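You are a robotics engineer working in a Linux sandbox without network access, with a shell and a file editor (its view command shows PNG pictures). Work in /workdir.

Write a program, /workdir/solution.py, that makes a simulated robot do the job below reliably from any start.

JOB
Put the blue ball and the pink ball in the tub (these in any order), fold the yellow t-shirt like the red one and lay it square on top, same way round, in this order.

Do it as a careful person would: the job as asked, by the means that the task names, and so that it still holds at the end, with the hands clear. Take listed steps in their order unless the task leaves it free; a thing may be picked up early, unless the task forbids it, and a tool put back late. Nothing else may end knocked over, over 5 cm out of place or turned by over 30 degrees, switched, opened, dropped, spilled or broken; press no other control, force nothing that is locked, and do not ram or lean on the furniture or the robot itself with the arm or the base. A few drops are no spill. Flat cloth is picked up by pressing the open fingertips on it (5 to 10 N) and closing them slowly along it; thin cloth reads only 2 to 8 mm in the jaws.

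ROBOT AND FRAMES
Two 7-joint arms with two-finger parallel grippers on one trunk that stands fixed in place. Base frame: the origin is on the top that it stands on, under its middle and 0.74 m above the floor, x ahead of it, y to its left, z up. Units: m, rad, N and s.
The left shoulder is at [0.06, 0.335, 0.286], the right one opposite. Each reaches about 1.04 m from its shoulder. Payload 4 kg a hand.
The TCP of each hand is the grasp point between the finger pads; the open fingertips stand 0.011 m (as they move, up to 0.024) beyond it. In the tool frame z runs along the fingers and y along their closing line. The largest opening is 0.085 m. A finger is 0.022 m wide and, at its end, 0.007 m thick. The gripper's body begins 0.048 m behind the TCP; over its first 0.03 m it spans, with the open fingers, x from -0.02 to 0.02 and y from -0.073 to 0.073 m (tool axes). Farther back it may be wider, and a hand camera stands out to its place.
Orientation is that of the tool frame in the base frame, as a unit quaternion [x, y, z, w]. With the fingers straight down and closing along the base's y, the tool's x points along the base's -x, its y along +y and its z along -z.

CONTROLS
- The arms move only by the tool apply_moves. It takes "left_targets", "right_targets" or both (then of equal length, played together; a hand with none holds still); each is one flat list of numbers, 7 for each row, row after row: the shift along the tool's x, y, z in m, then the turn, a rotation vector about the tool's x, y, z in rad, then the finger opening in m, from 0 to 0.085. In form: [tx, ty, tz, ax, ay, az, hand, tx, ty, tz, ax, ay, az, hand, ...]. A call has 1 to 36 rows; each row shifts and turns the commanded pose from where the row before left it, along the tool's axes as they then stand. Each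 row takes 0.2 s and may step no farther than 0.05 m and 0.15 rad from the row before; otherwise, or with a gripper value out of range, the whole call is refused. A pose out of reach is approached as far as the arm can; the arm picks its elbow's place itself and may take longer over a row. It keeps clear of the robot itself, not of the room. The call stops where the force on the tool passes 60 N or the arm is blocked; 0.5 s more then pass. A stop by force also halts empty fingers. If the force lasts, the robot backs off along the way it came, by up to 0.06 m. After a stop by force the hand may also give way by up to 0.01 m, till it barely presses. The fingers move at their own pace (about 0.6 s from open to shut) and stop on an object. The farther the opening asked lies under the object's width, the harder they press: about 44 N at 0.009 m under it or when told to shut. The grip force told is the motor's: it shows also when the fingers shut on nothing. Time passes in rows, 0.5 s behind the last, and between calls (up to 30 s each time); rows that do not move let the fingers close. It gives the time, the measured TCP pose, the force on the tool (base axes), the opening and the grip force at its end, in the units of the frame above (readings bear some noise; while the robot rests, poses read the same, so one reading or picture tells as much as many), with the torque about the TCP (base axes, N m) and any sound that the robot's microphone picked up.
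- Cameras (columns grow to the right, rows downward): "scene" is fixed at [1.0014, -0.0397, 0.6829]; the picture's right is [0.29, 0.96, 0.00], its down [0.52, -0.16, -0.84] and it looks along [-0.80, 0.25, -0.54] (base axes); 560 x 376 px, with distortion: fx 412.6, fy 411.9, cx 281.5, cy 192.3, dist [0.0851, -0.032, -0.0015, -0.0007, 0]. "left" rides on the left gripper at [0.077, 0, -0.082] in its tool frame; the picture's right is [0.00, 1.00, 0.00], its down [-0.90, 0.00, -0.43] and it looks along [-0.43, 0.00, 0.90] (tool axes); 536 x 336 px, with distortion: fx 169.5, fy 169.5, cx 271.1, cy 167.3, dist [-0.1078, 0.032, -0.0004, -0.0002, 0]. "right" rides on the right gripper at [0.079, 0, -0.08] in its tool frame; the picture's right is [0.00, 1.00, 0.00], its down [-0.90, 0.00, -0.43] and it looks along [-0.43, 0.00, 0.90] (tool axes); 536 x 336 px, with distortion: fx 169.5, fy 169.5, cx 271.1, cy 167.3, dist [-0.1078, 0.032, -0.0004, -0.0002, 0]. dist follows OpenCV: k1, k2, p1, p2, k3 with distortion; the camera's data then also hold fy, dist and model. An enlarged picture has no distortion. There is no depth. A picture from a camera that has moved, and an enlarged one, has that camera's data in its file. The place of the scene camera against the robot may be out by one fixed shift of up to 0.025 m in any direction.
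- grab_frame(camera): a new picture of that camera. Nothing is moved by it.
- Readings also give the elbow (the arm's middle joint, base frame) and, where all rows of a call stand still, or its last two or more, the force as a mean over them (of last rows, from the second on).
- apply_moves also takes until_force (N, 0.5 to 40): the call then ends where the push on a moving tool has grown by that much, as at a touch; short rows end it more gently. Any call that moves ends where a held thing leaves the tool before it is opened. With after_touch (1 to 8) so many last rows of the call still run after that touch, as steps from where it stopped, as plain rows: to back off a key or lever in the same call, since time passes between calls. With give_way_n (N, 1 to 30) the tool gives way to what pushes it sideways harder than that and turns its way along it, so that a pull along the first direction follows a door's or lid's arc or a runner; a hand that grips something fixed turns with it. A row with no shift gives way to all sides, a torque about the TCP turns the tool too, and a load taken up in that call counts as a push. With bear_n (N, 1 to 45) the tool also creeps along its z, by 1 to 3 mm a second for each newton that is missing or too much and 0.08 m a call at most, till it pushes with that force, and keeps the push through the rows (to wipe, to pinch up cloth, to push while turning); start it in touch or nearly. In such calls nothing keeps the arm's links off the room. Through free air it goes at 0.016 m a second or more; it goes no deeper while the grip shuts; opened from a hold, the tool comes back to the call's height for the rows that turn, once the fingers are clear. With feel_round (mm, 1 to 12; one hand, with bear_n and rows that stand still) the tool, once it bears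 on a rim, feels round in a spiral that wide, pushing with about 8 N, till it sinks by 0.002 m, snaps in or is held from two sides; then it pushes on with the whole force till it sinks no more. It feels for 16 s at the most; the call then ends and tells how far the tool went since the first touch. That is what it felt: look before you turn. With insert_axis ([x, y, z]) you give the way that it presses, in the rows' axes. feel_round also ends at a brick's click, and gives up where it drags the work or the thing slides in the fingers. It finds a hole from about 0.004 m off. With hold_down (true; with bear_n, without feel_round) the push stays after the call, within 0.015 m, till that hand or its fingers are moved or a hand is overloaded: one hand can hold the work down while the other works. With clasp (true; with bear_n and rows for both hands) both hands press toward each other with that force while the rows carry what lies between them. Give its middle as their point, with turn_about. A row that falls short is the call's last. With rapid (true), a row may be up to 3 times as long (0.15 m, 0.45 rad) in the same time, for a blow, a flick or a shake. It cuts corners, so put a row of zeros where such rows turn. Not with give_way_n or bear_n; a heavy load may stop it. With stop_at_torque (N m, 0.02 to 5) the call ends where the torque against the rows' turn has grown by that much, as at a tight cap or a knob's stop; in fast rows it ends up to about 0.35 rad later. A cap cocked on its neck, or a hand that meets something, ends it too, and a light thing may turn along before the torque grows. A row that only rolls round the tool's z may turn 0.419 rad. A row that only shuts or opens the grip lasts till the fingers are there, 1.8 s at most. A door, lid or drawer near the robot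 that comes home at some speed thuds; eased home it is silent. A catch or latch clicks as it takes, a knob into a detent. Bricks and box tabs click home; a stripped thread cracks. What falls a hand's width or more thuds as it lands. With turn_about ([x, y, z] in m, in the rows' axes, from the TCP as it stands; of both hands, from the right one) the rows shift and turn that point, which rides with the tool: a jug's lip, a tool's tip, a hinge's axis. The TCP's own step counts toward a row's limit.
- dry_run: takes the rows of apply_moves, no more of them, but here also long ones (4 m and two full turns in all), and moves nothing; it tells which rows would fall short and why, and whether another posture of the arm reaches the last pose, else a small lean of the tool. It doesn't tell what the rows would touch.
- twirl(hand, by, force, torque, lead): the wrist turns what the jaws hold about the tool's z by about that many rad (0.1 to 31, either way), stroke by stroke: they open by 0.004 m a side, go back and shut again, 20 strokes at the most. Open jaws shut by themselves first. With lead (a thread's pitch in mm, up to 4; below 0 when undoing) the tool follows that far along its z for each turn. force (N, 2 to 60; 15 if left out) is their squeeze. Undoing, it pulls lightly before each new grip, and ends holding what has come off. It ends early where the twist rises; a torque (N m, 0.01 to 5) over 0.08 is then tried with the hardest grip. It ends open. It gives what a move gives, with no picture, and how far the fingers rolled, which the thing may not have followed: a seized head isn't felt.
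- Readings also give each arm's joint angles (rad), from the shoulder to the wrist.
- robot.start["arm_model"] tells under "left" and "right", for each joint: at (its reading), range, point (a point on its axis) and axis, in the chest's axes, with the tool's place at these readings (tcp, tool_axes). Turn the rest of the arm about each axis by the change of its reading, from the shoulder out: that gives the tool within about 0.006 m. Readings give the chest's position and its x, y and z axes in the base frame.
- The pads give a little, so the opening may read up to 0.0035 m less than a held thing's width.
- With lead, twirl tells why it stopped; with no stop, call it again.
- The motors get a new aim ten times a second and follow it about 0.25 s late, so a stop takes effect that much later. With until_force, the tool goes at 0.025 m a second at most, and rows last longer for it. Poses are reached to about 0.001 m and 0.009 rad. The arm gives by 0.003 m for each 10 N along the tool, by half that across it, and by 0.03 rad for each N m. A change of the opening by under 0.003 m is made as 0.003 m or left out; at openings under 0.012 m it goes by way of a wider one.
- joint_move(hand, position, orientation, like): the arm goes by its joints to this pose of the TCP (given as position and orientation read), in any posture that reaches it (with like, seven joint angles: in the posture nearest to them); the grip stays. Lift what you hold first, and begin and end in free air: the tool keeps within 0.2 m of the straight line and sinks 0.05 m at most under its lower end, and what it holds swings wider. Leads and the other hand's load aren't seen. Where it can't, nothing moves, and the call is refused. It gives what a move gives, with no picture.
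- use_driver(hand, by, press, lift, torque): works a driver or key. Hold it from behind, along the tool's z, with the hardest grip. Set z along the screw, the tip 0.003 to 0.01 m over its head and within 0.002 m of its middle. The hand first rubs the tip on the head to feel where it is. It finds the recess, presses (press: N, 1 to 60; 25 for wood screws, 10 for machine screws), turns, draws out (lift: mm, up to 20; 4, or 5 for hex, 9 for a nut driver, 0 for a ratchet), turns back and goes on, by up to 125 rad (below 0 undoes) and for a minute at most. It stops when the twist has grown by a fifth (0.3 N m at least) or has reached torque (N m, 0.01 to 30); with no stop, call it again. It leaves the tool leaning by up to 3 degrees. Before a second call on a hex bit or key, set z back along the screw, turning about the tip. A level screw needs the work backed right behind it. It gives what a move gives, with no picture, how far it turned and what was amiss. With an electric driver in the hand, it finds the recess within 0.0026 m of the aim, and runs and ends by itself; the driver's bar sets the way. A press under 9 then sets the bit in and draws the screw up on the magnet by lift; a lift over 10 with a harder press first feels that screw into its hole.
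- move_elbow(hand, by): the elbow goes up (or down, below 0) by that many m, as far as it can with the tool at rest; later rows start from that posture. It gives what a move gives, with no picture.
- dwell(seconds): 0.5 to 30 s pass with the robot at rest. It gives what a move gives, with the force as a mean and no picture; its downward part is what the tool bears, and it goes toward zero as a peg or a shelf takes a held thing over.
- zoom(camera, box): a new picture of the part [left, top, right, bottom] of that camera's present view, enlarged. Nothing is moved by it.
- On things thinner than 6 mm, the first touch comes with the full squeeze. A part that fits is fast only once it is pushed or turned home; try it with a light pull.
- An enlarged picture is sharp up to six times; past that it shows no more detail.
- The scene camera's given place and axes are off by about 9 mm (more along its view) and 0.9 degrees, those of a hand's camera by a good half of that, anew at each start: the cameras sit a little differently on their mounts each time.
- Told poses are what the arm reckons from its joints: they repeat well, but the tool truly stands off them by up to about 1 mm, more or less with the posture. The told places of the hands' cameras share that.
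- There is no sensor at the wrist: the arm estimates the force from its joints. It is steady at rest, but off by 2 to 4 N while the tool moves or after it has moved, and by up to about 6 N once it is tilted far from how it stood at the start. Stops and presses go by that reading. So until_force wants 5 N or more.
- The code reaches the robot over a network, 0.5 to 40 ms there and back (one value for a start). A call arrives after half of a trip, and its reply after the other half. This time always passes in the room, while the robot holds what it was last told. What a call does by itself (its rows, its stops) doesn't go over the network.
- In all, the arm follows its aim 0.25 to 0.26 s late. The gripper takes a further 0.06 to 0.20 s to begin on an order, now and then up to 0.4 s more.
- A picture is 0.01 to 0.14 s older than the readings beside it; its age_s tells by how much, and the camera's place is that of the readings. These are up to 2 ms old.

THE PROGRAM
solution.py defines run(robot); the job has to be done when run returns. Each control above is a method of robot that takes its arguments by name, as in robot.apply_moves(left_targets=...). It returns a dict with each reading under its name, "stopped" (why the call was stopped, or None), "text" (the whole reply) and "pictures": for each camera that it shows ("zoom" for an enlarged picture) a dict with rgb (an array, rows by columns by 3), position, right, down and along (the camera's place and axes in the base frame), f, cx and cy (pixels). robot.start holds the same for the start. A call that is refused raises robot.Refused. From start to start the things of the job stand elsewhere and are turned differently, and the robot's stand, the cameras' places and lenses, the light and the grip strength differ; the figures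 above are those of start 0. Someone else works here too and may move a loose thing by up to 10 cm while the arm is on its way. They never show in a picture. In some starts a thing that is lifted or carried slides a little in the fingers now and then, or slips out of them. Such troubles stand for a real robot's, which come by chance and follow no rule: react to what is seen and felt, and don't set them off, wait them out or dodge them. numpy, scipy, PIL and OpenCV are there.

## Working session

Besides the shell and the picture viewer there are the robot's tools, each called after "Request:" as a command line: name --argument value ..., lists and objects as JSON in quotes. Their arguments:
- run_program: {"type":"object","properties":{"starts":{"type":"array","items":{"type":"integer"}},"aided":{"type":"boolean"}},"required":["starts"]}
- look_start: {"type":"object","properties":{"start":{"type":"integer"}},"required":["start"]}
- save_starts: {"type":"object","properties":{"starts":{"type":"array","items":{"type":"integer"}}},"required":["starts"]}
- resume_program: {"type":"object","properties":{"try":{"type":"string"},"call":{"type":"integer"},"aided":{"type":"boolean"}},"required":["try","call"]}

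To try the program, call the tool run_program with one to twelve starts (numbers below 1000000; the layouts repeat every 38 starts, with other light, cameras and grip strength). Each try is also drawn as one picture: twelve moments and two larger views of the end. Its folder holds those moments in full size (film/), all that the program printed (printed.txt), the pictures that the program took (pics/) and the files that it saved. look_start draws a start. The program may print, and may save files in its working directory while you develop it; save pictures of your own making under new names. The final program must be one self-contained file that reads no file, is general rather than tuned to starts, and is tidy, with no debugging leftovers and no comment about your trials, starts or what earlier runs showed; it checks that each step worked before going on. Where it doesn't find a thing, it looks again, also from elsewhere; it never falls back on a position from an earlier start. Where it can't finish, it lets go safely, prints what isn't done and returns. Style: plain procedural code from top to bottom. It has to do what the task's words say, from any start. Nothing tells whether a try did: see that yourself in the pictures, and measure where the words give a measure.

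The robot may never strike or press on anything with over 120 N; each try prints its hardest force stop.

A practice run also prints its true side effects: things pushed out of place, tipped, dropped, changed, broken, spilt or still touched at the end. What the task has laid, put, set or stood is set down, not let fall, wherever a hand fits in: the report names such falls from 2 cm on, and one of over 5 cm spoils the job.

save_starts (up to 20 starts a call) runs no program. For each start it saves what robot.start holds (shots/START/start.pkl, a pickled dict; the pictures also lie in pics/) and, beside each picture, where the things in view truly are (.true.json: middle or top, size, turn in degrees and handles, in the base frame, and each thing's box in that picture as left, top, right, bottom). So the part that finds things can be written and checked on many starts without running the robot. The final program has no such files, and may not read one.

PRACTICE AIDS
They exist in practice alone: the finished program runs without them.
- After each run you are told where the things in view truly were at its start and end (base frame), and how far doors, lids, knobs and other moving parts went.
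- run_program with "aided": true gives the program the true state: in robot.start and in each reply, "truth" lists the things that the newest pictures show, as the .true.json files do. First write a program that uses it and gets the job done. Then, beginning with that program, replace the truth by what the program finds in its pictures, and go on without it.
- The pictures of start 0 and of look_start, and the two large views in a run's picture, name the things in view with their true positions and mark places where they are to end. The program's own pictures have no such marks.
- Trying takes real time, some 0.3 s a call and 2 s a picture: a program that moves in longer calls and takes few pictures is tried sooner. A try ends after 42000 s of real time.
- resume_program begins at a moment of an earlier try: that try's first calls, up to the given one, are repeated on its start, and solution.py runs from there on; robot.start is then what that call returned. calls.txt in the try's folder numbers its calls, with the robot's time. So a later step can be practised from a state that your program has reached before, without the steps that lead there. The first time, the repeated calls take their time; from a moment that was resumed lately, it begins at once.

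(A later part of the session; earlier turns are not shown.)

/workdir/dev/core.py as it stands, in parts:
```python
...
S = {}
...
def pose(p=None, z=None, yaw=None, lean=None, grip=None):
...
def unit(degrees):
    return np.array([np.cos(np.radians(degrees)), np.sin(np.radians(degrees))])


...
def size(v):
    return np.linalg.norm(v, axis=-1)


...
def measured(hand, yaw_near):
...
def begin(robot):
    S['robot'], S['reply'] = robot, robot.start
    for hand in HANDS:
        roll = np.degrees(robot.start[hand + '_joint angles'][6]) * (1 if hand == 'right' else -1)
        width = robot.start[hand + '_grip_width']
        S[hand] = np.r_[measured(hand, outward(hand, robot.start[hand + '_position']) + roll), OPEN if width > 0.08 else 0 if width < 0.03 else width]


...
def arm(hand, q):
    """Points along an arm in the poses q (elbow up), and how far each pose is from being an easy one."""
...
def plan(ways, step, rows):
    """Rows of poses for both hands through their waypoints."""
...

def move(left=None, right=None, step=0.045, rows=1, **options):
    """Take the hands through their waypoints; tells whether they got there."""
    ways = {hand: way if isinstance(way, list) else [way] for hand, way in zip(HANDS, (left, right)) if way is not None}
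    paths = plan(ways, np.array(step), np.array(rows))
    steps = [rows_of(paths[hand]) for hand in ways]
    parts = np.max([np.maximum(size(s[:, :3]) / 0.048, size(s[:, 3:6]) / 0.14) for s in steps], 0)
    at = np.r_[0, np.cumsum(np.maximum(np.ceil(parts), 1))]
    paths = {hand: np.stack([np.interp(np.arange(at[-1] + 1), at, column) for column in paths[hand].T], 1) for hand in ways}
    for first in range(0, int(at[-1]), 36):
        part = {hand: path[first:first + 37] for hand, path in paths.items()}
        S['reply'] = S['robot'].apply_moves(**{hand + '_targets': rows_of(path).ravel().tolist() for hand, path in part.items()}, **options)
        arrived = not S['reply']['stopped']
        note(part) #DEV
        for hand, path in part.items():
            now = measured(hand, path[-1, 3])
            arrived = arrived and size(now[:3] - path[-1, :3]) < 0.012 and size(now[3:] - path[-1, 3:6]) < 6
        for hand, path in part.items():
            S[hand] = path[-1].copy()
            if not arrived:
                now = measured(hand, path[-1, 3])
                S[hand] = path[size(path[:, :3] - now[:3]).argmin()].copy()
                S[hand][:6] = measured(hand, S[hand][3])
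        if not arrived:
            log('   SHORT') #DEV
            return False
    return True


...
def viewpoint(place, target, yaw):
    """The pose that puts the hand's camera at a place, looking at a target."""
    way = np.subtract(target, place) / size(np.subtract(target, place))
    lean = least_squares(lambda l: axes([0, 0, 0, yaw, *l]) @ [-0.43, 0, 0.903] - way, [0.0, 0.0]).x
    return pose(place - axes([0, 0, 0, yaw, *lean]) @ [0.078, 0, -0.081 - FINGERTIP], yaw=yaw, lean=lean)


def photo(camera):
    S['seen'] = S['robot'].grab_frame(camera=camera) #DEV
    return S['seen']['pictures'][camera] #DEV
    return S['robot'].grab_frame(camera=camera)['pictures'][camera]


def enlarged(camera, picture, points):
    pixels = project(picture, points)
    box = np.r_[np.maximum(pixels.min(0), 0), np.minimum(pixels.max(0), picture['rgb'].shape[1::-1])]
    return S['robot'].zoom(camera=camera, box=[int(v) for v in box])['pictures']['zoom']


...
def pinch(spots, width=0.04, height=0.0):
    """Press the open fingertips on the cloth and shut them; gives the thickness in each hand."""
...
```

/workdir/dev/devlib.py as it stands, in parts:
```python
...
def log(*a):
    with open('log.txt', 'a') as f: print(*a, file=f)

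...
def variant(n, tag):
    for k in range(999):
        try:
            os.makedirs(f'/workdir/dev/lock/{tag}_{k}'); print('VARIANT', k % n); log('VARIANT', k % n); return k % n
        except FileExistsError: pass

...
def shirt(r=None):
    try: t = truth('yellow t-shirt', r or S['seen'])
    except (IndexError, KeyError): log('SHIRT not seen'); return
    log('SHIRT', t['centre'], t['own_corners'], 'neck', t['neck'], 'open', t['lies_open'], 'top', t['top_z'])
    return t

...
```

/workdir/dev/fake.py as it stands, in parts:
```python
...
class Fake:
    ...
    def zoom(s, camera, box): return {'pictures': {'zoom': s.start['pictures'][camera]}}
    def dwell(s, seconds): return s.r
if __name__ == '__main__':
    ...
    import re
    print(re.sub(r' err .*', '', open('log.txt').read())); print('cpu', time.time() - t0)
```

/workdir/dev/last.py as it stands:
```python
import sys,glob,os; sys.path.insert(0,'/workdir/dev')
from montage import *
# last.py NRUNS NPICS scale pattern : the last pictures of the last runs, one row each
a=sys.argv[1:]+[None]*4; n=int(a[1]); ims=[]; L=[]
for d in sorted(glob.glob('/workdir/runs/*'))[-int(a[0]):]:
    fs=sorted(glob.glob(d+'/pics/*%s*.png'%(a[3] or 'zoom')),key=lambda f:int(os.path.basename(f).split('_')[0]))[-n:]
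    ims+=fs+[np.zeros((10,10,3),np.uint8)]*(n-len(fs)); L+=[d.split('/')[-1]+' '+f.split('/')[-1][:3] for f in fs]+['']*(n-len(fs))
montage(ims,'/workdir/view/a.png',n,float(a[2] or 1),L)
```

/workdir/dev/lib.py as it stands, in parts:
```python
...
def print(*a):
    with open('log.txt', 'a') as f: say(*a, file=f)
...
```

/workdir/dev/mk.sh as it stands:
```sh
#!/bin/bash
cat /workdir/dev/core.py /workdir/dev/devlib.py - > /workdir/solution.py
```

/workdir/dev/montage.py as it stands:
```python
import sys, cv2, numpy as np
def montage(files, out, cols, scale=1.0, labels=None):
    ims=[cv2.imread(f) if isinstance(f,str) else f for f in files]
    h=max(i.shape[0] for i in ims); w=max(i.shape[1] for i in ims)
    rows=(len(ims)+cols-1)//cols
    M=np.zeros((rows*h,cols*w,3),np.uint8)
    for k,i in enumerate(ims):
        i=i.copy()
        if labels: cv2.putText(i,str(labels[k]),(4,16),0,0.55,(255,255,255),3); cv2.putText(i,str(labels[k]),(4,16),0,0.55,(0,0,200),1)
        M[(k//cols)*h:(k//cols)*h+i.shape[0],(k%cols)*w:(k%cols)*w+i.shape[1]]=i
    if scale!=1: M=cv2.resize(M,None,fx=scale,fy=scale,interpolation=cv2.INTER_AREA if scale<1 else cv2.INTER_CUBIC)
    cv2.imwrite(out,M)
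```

View /workdir/view/a.png

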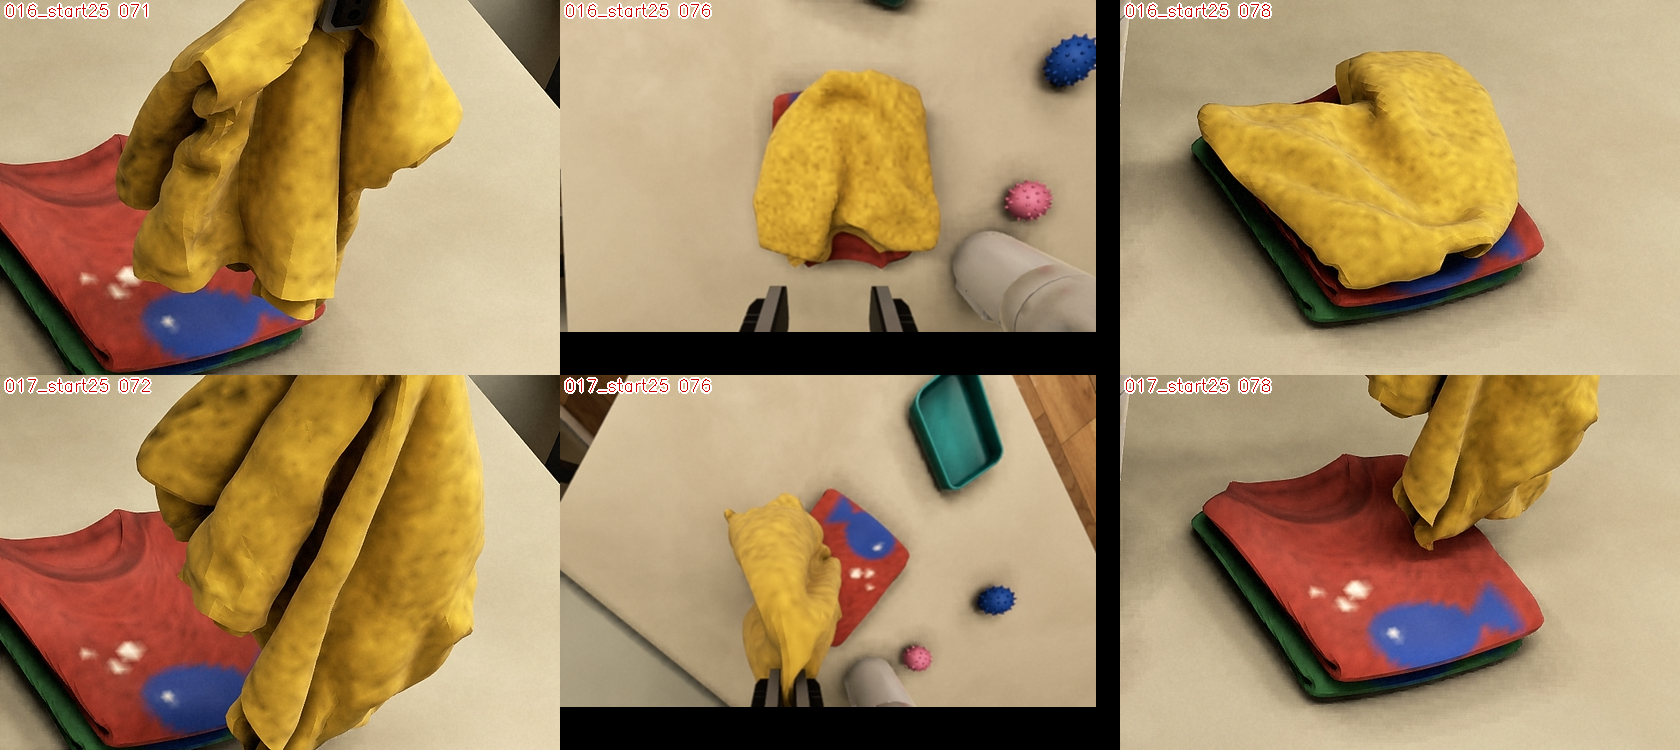

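```bash
cd /workdir; cat runs/017_start25/log.txt | cut -c1-420 | tail -14; cat runs/016_start25/log.txt | grep "^     L" | cut -c1-200; python3 - <<'EOF'
import cv2
im=cv2.imread('/workdir/runs/017_start25/film.png'); cv2.imwrite('/workdir/view/a.png',im[400:])
EOF
```

```text
     L [0.168, -0.072, 0.0] yaw -40 lean [0.0, -0.0] err [2.0, -1.0, 6.0] w=0.0084 F=[1.2, 2.1, 17.8] q7=-13 elb [-0.15, -0.05, -0.04]
{'left': 0.0084}
[t=135.0 n=34 real 78s strain 0.000@0] 
     L [0.27, 0.55, 0.365] yaw 51 lean [0.0, -0.0] err [1.0, -1.0, 1.0] w=0.0053 F=[0.0, -1.1, -0.6] q7=46 elb [-0.09, 0.21, -0.06]
SHIRT [0.277, 0.569, 0.237] [[0.325, 0.553, 0.076], [0.253, 0.511, 0.182], [0.265, 0.555, 0.227], [0.269, 0.637, 0.065]] neck [0.207, 0.531, 0.192] open 0.13 top 0.389
[t=138.4 n=36 real 32s strain 0.000@0] stopped in row 9 (left hand): the arm was blocked (upper arm on something outside); the commanded pose is now the measured one
     L [0.268, 0.473, 0.2] yaw 61 lean [-27.0, 14.0] err [-181.0, 125.0, 141.0] w=0.0053 F=[-0.4, -0.2, -0.4] q7=34 elb [-0.36, 0.12, -0.1]
    ['the left upper arm leant on something, up to 74 N', 'hardest press of base, trunk or arm so far: 73 N', 'stops so far: 1', 'stopped in row 9 (left hand): the arm was blocked (upper arm on something outside); the commanded pose is now the measured one']
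   SHORT
[t=139.5 n=8 real 10s strain 0.000@0] stopped in row 4 (left hand): the arm was blocked (upper arm on something outside); the commanded pose is now the measured one
     L [0.098, 0.543, 0.303] yaw 11 lean [9.0, 5.0] err [-7.0, 42.0, 33.0] w=0.0053 F=[0.7, -0.7, -0.7] q7=29 elb [-0.26, 0.28, -0.1]
    ['the left upper arm leant on something, up to 67 N', 'hardest press of base, trunk or arm so far: 73 N', 'stops so far: 2', 'stopped in row 4 (left hand): the arm was blocked (upper arm on something outside); the commanded pose is now the measured one']
   SHORT
SHIRT [0.1, 0.605, 0.208] [[0.152, 0.584, 0.048], [0.068, 0.556, 0.151], [0.085, 0.595, 0.197], [0.109, 0.665, 0.035]] neck [0.022, 0.576, 0.163] open 0.12 top 0.359
     L [0.3, 0.1, 0.25] yaw 0 lean [-0.0, -0.0] err [-1.0, -1.0, -1.0] w=0.0353 F=[-0.8, -0.7, -0.4] q7=8 elb [-0.09, -0.15, -0.04]
     L [0.252, -0.075, 0.0] yaw 0 lean [0.0, 0.0] err [1.0, 0.0, 4.0] w=0.0077 F=[0.2, 1.1, 12.0] q7=11 elb [-0.19, -0.1, -0.09]
     L [0.27, 0.55, 0.315] yaw 91 lean [0.0, 0.0] err [1.0, -1.0, 2.0] w=0.0063 F=[0.8, -0.9, -0.9] q7=44 elb [-0.0, -0.0, 0.0]
     L [0.261, 0.574, 0.2] yaw 101 lean [-30.0, -6.0] err [1.0, -0.0, 0.0] w=0.0357 F=[-1.3, -0.5, -0.6] q7=83 elb [-0.05, 0.07, -0.02]
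     L [0.098, 0.543, 0.303] yaw 11 lean [9.0, 5.0] err [1.0, 0.0, 0.0] w=0.0357 F=[0.6, -0.1, -0.2] q7=-86 elb [-0.0, -0.0, 0.0]
```

View /workdir/view/a.png

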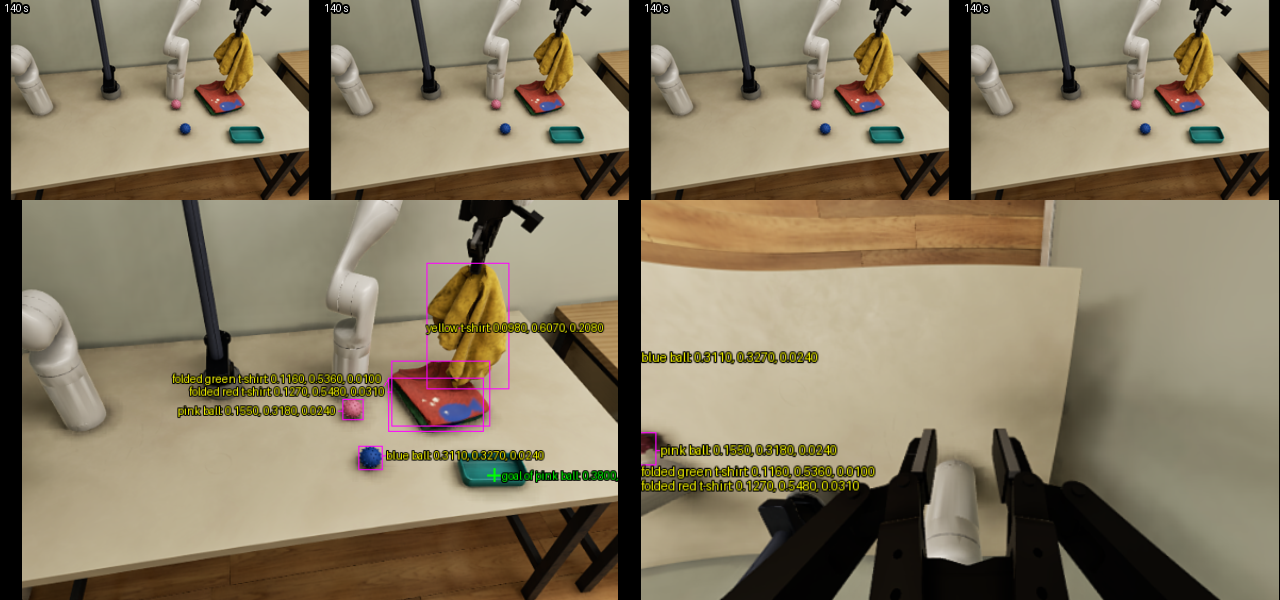

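```bash
cd /workdir; python3 - <<'EOF'
s=open('dev/core.py').read()
s=s.replace('''def move(left=None''','''def raise_elbow(hand):
    """The elbow drifts sideways as the wrist turns; bring it back up, where the planned clearances hold."""
    wanted = arm(hand, S[hand][None])[0][0, 8]
    if size(wanted - S['reply'][hand + '_elbow']) > 0.1:
        before = S['reply'] #DEV
        S['reply'] = S['robot'].move_elbow(hand=hand, by=float(max(wanted[2] - S['reply'][hand + '_elbow'][2], 0.01) + 0.01))
        log('   ELBOW', hand, np.round(before[hand + '_elbow'] - wanted, 2), np.round(S['reply'][hand + '_elbow'] - wanted, 2), round(S['reply']['time'] - before['time'], 1), np.round((measured(hand, S[hand][3]) - S[hand][:6])[:3], 4)) #DEV


def move(left=None''')
s=s.replace('''    paths = plan(ways, np.array(step), np.array(rows))
''','''    for hand in ways:
        raise_elbow(hand)
    paths = plan(ways, np.array(step), np.array(rows))
''')
open('dev/core.py','w').write(s)
s=open('dev/fake.py').read()
s=s.replace("    def dwell","    def move_elbow(s, hand, by): return s.r\n    def dwell").replace("print(re.sub(r' err .*', '', open","print(re.sub(r' err .*|   ELBOW.*\\n', '', open")
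open('dev/fake.py','w').write(s)
EOF
cat > /tmp/body.py <<'EOF'
def run(robot):
    begin(robot)
    v = variant(2, 'c')
    c, ax = np.array([0.127, 0.548]), unit(11); b = unit(101)
    move(right=pose([0.3, -0.35, 0.25]), left=pose([0.3, 0.1, 0.25], yaw=0))
    if v == 0:
        log(pinch({'left': ([0.252, -0.078], 0)}, 0.05))
        lift = [pose([0.252, -0.04, 0.1]), pose([0.252, 0.06, 0.22]), pose([0.27, 0.15, 0.31])]
    else:
        l = (0, 45)
        move(left=[pose([0.252, -0.12, 0.12], lean=l, grip=0.06), pose([0.252, -0.11, 0.0255], lean=l), pose([0.252, -0.035, 0.0255], lean=l), pose([0.252, -0.045, 0.012], lean=l, grip=0), pose(lean=l)], step=[0.045, 0.03, 0.015, 0.03, 0.03])
        photo('scene'); shirt()
        lift = [pose([0.252, -0.02, 0.1], lean=(0, 30)), pose([0.252, 0.06, 0.22], lean=(0, 10)), pose([0.27, 0.15, 0.31], lean=(0, 0))]
    move(left=lift + [pose([0.33, 0.3, 0.31], yaw=40), pose([0.27, 0.55, 0.31], yaw=90)], step=0.035)
    enlarged('scene', photo('scene'), [[0.3, 0.35, 0.38], [0.3, 0.75, 0.05]]); shirt()
    l = -ax * 45
    move(left=[pose(c - ax * 0.17, 0.31, yaw=101), pose(z=0.24), pose(c - ax * 0.09, 0.19), pose(c, 0.125), pose(c + ax * 0.06, 0.08, lean=l), pose(c + ax * (0.097, 0.08)[v], 0.06, lean=l)], step=0.03)
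    move(left=[pose(grip=0.035, lean=l), pose(lean=l), pose(c + ax * 0.14, 0.08, lean=l), pose(z=0.2), viewpoint([c[0] + 0.03, c[1], 0.42], [c[0] - 0.09, c[1], 0], 11)])
    enlarged('left', photo('left'), [[c[0] + 0.16, c[1] + 0.2, 0.04], [c[0] - 0.16, c[1] - 0.2, 0.04]]); shirt()
    enlarged('scene', photo('scene'), [[c[0], c[1] - 0.2, 0.15], [c[0] + 0.1, c[1] + 0.2, 0.0]])
EOF
bash dev/mk.sh < /tmp/body.py; python3 dev/fake.py 25 0 | grep strain;  python3 dev/fake.py 25 1 | grep strain
```

```text
[t=6.5 n=30 real -0s strain 0.000@16] 
[t=9.4 n=12 real 0s strain 0.000@16] 
[t=15.1 n=26 real 0s strain 0.000@16] 
[t=21.2 n=28 real 0s strain 0.000@16] 
[t=26.7 n=25 real 0s strain 0.000@16] 
[t=6.5 n=30 real -0s strain 0.000@16] 
[t=10.4 n=17 real 0s strain 0.093@30] 
[t=15.9 n=25 real 0s strain 0.036@30] 
[t=21.8 n=27 real 0s strain 0.000@16] 
[t=27.3 n=25 real 0s strain 0.000@16] 
```

Request:
resume_program --try "runs/015_start25" --call 43 --aided true

```text
start 25: the program ran to its end; ended at 144 s after 14 calls; force stops 0; side effects: none; picture: runs/018_start25/film.png
truly, at the start (base frame, m): blue ball middle [0.311, 0.327, 0.024], turned 6.0 degrees; tub top [0.38, 0.583, 0.004], turned 82.0 degrees; pink ball middle [0.336, 0.225, 0.024], turned -5.0 degrees; yellow t-shirt middle [0.276, -0.096, 0.029], its own corners (two of the hem, then the upper outer ends) [[0.345, -0.065, 0.002], [0.314, -0.058, 0.001], [0.224, -0.13, 0.001], [0.357, -0.026, 0.002]], the middle of its top edge [0.344, -0.114, 0.036], 22% lying open; tub middle [0.38, 0.583, 0.015], turned 82.0 degrees; folded red t-shirt middle [0.127, 0.548, 0.031], turned 101.0 degrees; folded green t-shirt middle [0.116, 0.536, 0.01], turned 99.0 degrees
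truly, at the end (base frame, m): blue ball middle [0.311, 0.327, 0.024], turned 6.0 degrees; tub top [0.38, 0.583, 0.004], turned 82.0 degrees; pink ball middle [0.155, 0.318, 0.024], turned 172.0 degrees; yellow t-shirt middle [0.073, 0.529, 0.071], its own corners (two of the hem, then the upper outer ends) [[0.119, 0.542, 0.043], [0.098, 0.525, 0.044], [0.076, 0.495, 0.045], [0.042, 0.582, 0.043]], the middle of its top edge [0.032, 0.506, 0.043], 19% lying open; folded red t-shirt middle [0.127, 0.548, 0.031], turned 101.0 degrees; folded green t-shirt middle [0.116, 0.536, 0.01], turned 99.0 degrees; tub middle [0.38, 0.583, 0.015], turned 82.0 degrees
VARIANT 0
```

Request:
resume_program --try "runs/015_start25" --call 43 --aided true

```text
start 25: the program ran to its end; ended at 145 s after 15 calls; force stops 0; side effects: none; picture: runs/019_start25/film.png
truly, at the start (base frame, m): blue ball middle [0.311, 0.327, 0.024], turned 6.0 degrees; tub top [0.38, 0.583, 0.004], turned 82.0 degrees; pink ball middle [0.336, 0.225, 0.024], turned -5.0 degrees; yellow t-shirt middle [0.276, -0.096, 0.029], its own corners (two of the hem, then the upper outer ends) [[0.345, -0.065, 0.002], [0.314, -0.058, 0.001], [0.224, -0.13, 0.001], [0.357, -0.026, 0.002]], the middle of its top edge [0.344, -0.114, 0.036], 22% lying open; tub middle [0.38, 0.583, 0.015], turned 82.0 degrees; folded red t-shirt middle [0.127, 0.548, 0.031], turned 101.0 degrees; folded green t-shirt middle [0.116, 0.536, 0.01], turned 99.0 degrees
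truly, at the end (base frame, m): blue ball middle [0.311, 0.327, 0.024], turned 6.0 degrees; tub top [0.38, 0.583, 0.004], turned 82.0 degrees; pink ball middle [0.155, 0.318, 0.024], turned 172.0 degrees; yellow t-shirt middle [0.255, 0.002, 0.016], its own corners (two of the hem, then the upper outer ends) [[0.353, 0.086, 0.003], [0.162, 0.056, 0.002], [0.241, 0.036, 0.015], [0.267, 0.03, 0.005]], the middle of its top edge [0.257, 0.117, 0.002], 30% lying open; folded red t-shirt middle [0.127, 0.548, 0.031], turned 101.0 degrees; folded green t-shirt middle [0.116, 0.536, 0.01], turned 99.0 degrees; tub middle [0.38, 0.583, 0.015], turned 82.0 degrees
VARIANT 1
```

```bash
cd /workdir; for d in $(ls -d runs/* | tail -2); do cut -c1-190 $d/log.txt | grep -v "^     R"; done; python3 dev/last.py 2 3 1
```

```text
VARIANT 0
[t=124.0 n=9 real -0s strain 0.000@0] 
     L [0.3, 0.1, 0.25] yaw 0 lean [-0.0, -0.0] err [-1.0, -1.0, -1.0] w=0.0353 F=[-0.8, -0.7, -0.4] q7=8 elb [-0.09, -0.15, -0.04]
   ELBOW left [-0.09 -0.15 -0.04] [-0.04 -0.05 -0.01] 2.0 [-0.0006 -0.0006 -0.0006]
[t=129.8 n=12 real 19s strain 0.000@0] 
     L [0.252, -0.078, 0.0] yaw 0 lean [0.0, 0.0] err [0.0, -0.0, 4.0] w=0.0077 F=[0.7, 1.3, 12.4] q7=30 elb [-0.1, -0.05, -0.02]
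{'left': 0.0077}
   ELBOW left [-0.1  -0.05 -0.02] [-0.06 -0.03 -0.  ] 1.3 [ 0.0001 -0.0005  0.0035]
[t=136.9 n=26 real 56s strain 0.000@0] 
     L [0.27, 0.55, 0.31] yaw 90 lean [0.0, 0.0] err [0.0, -0.0, 1.0] w=0.0038 F=[-0.5, -1.4, -0.1] q7=60 elb [-0.06, 0.07, -0.01]
SHIRT [0.269, 0.548, 0.208] [[0.322, 0.555, 0.085], [0.301, 0.545, 0.107], [0.271, 0.523, 0.155], [0.25, 0.597, 0.104]] neck [0.232, 0.548, 0.137] open 0.13 top 0.339
[t=139.3 n=28 real 18s strain 0.000@0] stopped in row 9 (left hand): the arm was blocked (upper arm on something outside); the commanded pose is now the measured one
     L [0.222, 0.567, 0.06] yaw 101 lean [-44.0, -9.0] err [-148.0, -38.0, 251.0] w=0.0038 F=[0.0, 0.1, -1.5] q7=70 elb [-0.51, -0.12, 0.06]
    ['the left upper arm leant on something, up to 25 N', 'stops so far: 1', 'stopped in row 9 (left hand): the arm was blocked (upper arm on something outside); the commanded pose is now th
   SHORT
   ELBOW left [-0.23  0.17 -0.07] [-0.2   0.11 -0.04] 1.2 [ 0.0002 -0.0004 -0.0004]
[t=144.3 n=36 real 25s strain 0.000@0] 
     L [0.107, 0.545, 0.298] yaw 16 lean [7.0, 4.0] err [78.0, 12.0, -119.0] w=0.0353 F=[-2.7, -0.9, 0.4] q7=-2 elb [0.4, 0.07, -0.27]
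    ['left hand out of reach, approached as far as the arm can: row 14 (row 14: joint 1 at its end (1 is at the shoulder); short by 0.042 m and 0.017 rad)', 'stops so far: 1']
   SHORT
SHIRT [0.073, 0.529, 0.071] [[0.119, 0.542, 0.043], [0.098, 0.525, 0.044], [0.076, 0.495, 0.045], [0.042, 0.582, 0.043]] neck [0.032, 0.506, 0.043] open 0.19 top 0.153
VARIANT 1
[t=123.9 n=9 real -0s strain 0.000@0] 
     L [0.3, 0.1, 0.25] yaw 0 lean [-0.0, -0.0] err [-0.0, 0.0, 0.0] w=0.0353 F=[-0.6, -0.2, -1.4] q7=8 elb [-0.09, -0.15, -0.04]
   ELBOW left [-0.09 -0.15 -0.04] [-0.04 -0.05 -0.  ] 2.0 [-0.0008  0.0005 -0.0002]
[t=127.7 n=17 real 2s strain 0.085@30] 
     L [0.252, -0.045, 0.012] yaw 0 lean [0.0, 45.0] err [7.0, -32.0, 132.0] w=0.0563 F=[-0.6, -0.3, -0.7] q7=51 elb [-0.1, 0.01, 0.06]
    ['left hand out of reach, approached as far as the arm can: row 5 (row 5: the arm would meet the other arm; short by 0.007 m and 0.017 rad)']
   SHORT
SHIRT [0.255, 0.002, 0.016] [[0.353, 0.086, 0.003], [0.162, 0.056, 0.002], [0.241, 0.036, 0.015], [0.267, 0.03, 0.005]] neck [0.257, 0.117, 0.002] open 0.3 top 0.04
   ELBOW left [-0.09 -0.04 -0.03] [-0.05 -0.02 -0.  ] 1.5 [0.0004 0.0003 0.0007]
[t=136.4 n=30 real 5s strain 0.046@30] 
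     L [0.27, 0.55, 0.31] yaw 90 lean [0.0, 0.0] err [0.0, -1.0, 0.0] w=0.0563 F=[0.3, -0.2, 0.1] q7=58 elb [-0.05, 0.06, -0.01]
SHIRT [0.255, 0.002, 0.016] [[0.353, 0.086, 0.003], [0.162, 0.056, 0.002], [0.241, 0.036, 0.015], [0.267, 0.03, 0.005]] neck [0.257, 0.117, 0.002] open 0.3 top 0.04
[t=139.7 n=27 real 5s strain 0.000@0] stopped in row 9 (left hand): the arm was blocked (upper arm on something outside); the commanded pose is now the measured one
     L [0.206, 0.563, 0.06] yaw 101 lean [-44.0, -9.0] err [-142.0, -37.0, 251.0] w=0.0563 F=[0.1, -0.8, 0.2] q7=65 elb [-0.5, -0.15, 0.06]
    ['the left upper arm leant on something, up to 83 N', 'hardest press of base, trunk or arm so far: 81 N', 'stops so far: 1', 'stopped in row 9 (left hand): the arm was blocked (upper arm
   SHORT
   ELBOW left [-0.22  0.15 -0.06] [-0.2   0.11 -0.04] 1.1 [-0.0001  0.0001  0.    ]
[t=144.7 n=36 real 3s strain 0.000@0] 
     L [0.107, 0.545, 0.298] yaw 16 lean [7.0, 4.0] err [86.0, 12.0, -136.0] w=0.0343 F=[-1.9, 0.0, -0.4] q7=-5 elb [0.41, 0.08, -0.3]
    ['left hand out of reach, approached as far as the arm can: row 14 (row 14: joint 1 at its end (1 is at the shoulder); short by 0.022 m and 0.017 rad)', 'hardest press of base, trunk or 
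   SHORT
SHIRT [0.255, 0.002, 0.016] [[0.353, 0.086, 0.003], [0.162, 0.056, 0.002], [0.241, 0.036, 0.015], [0.267, 0.03, 0.005]] neck [0.257, 0.117, 0.002] open 0.3 top 0.04
```

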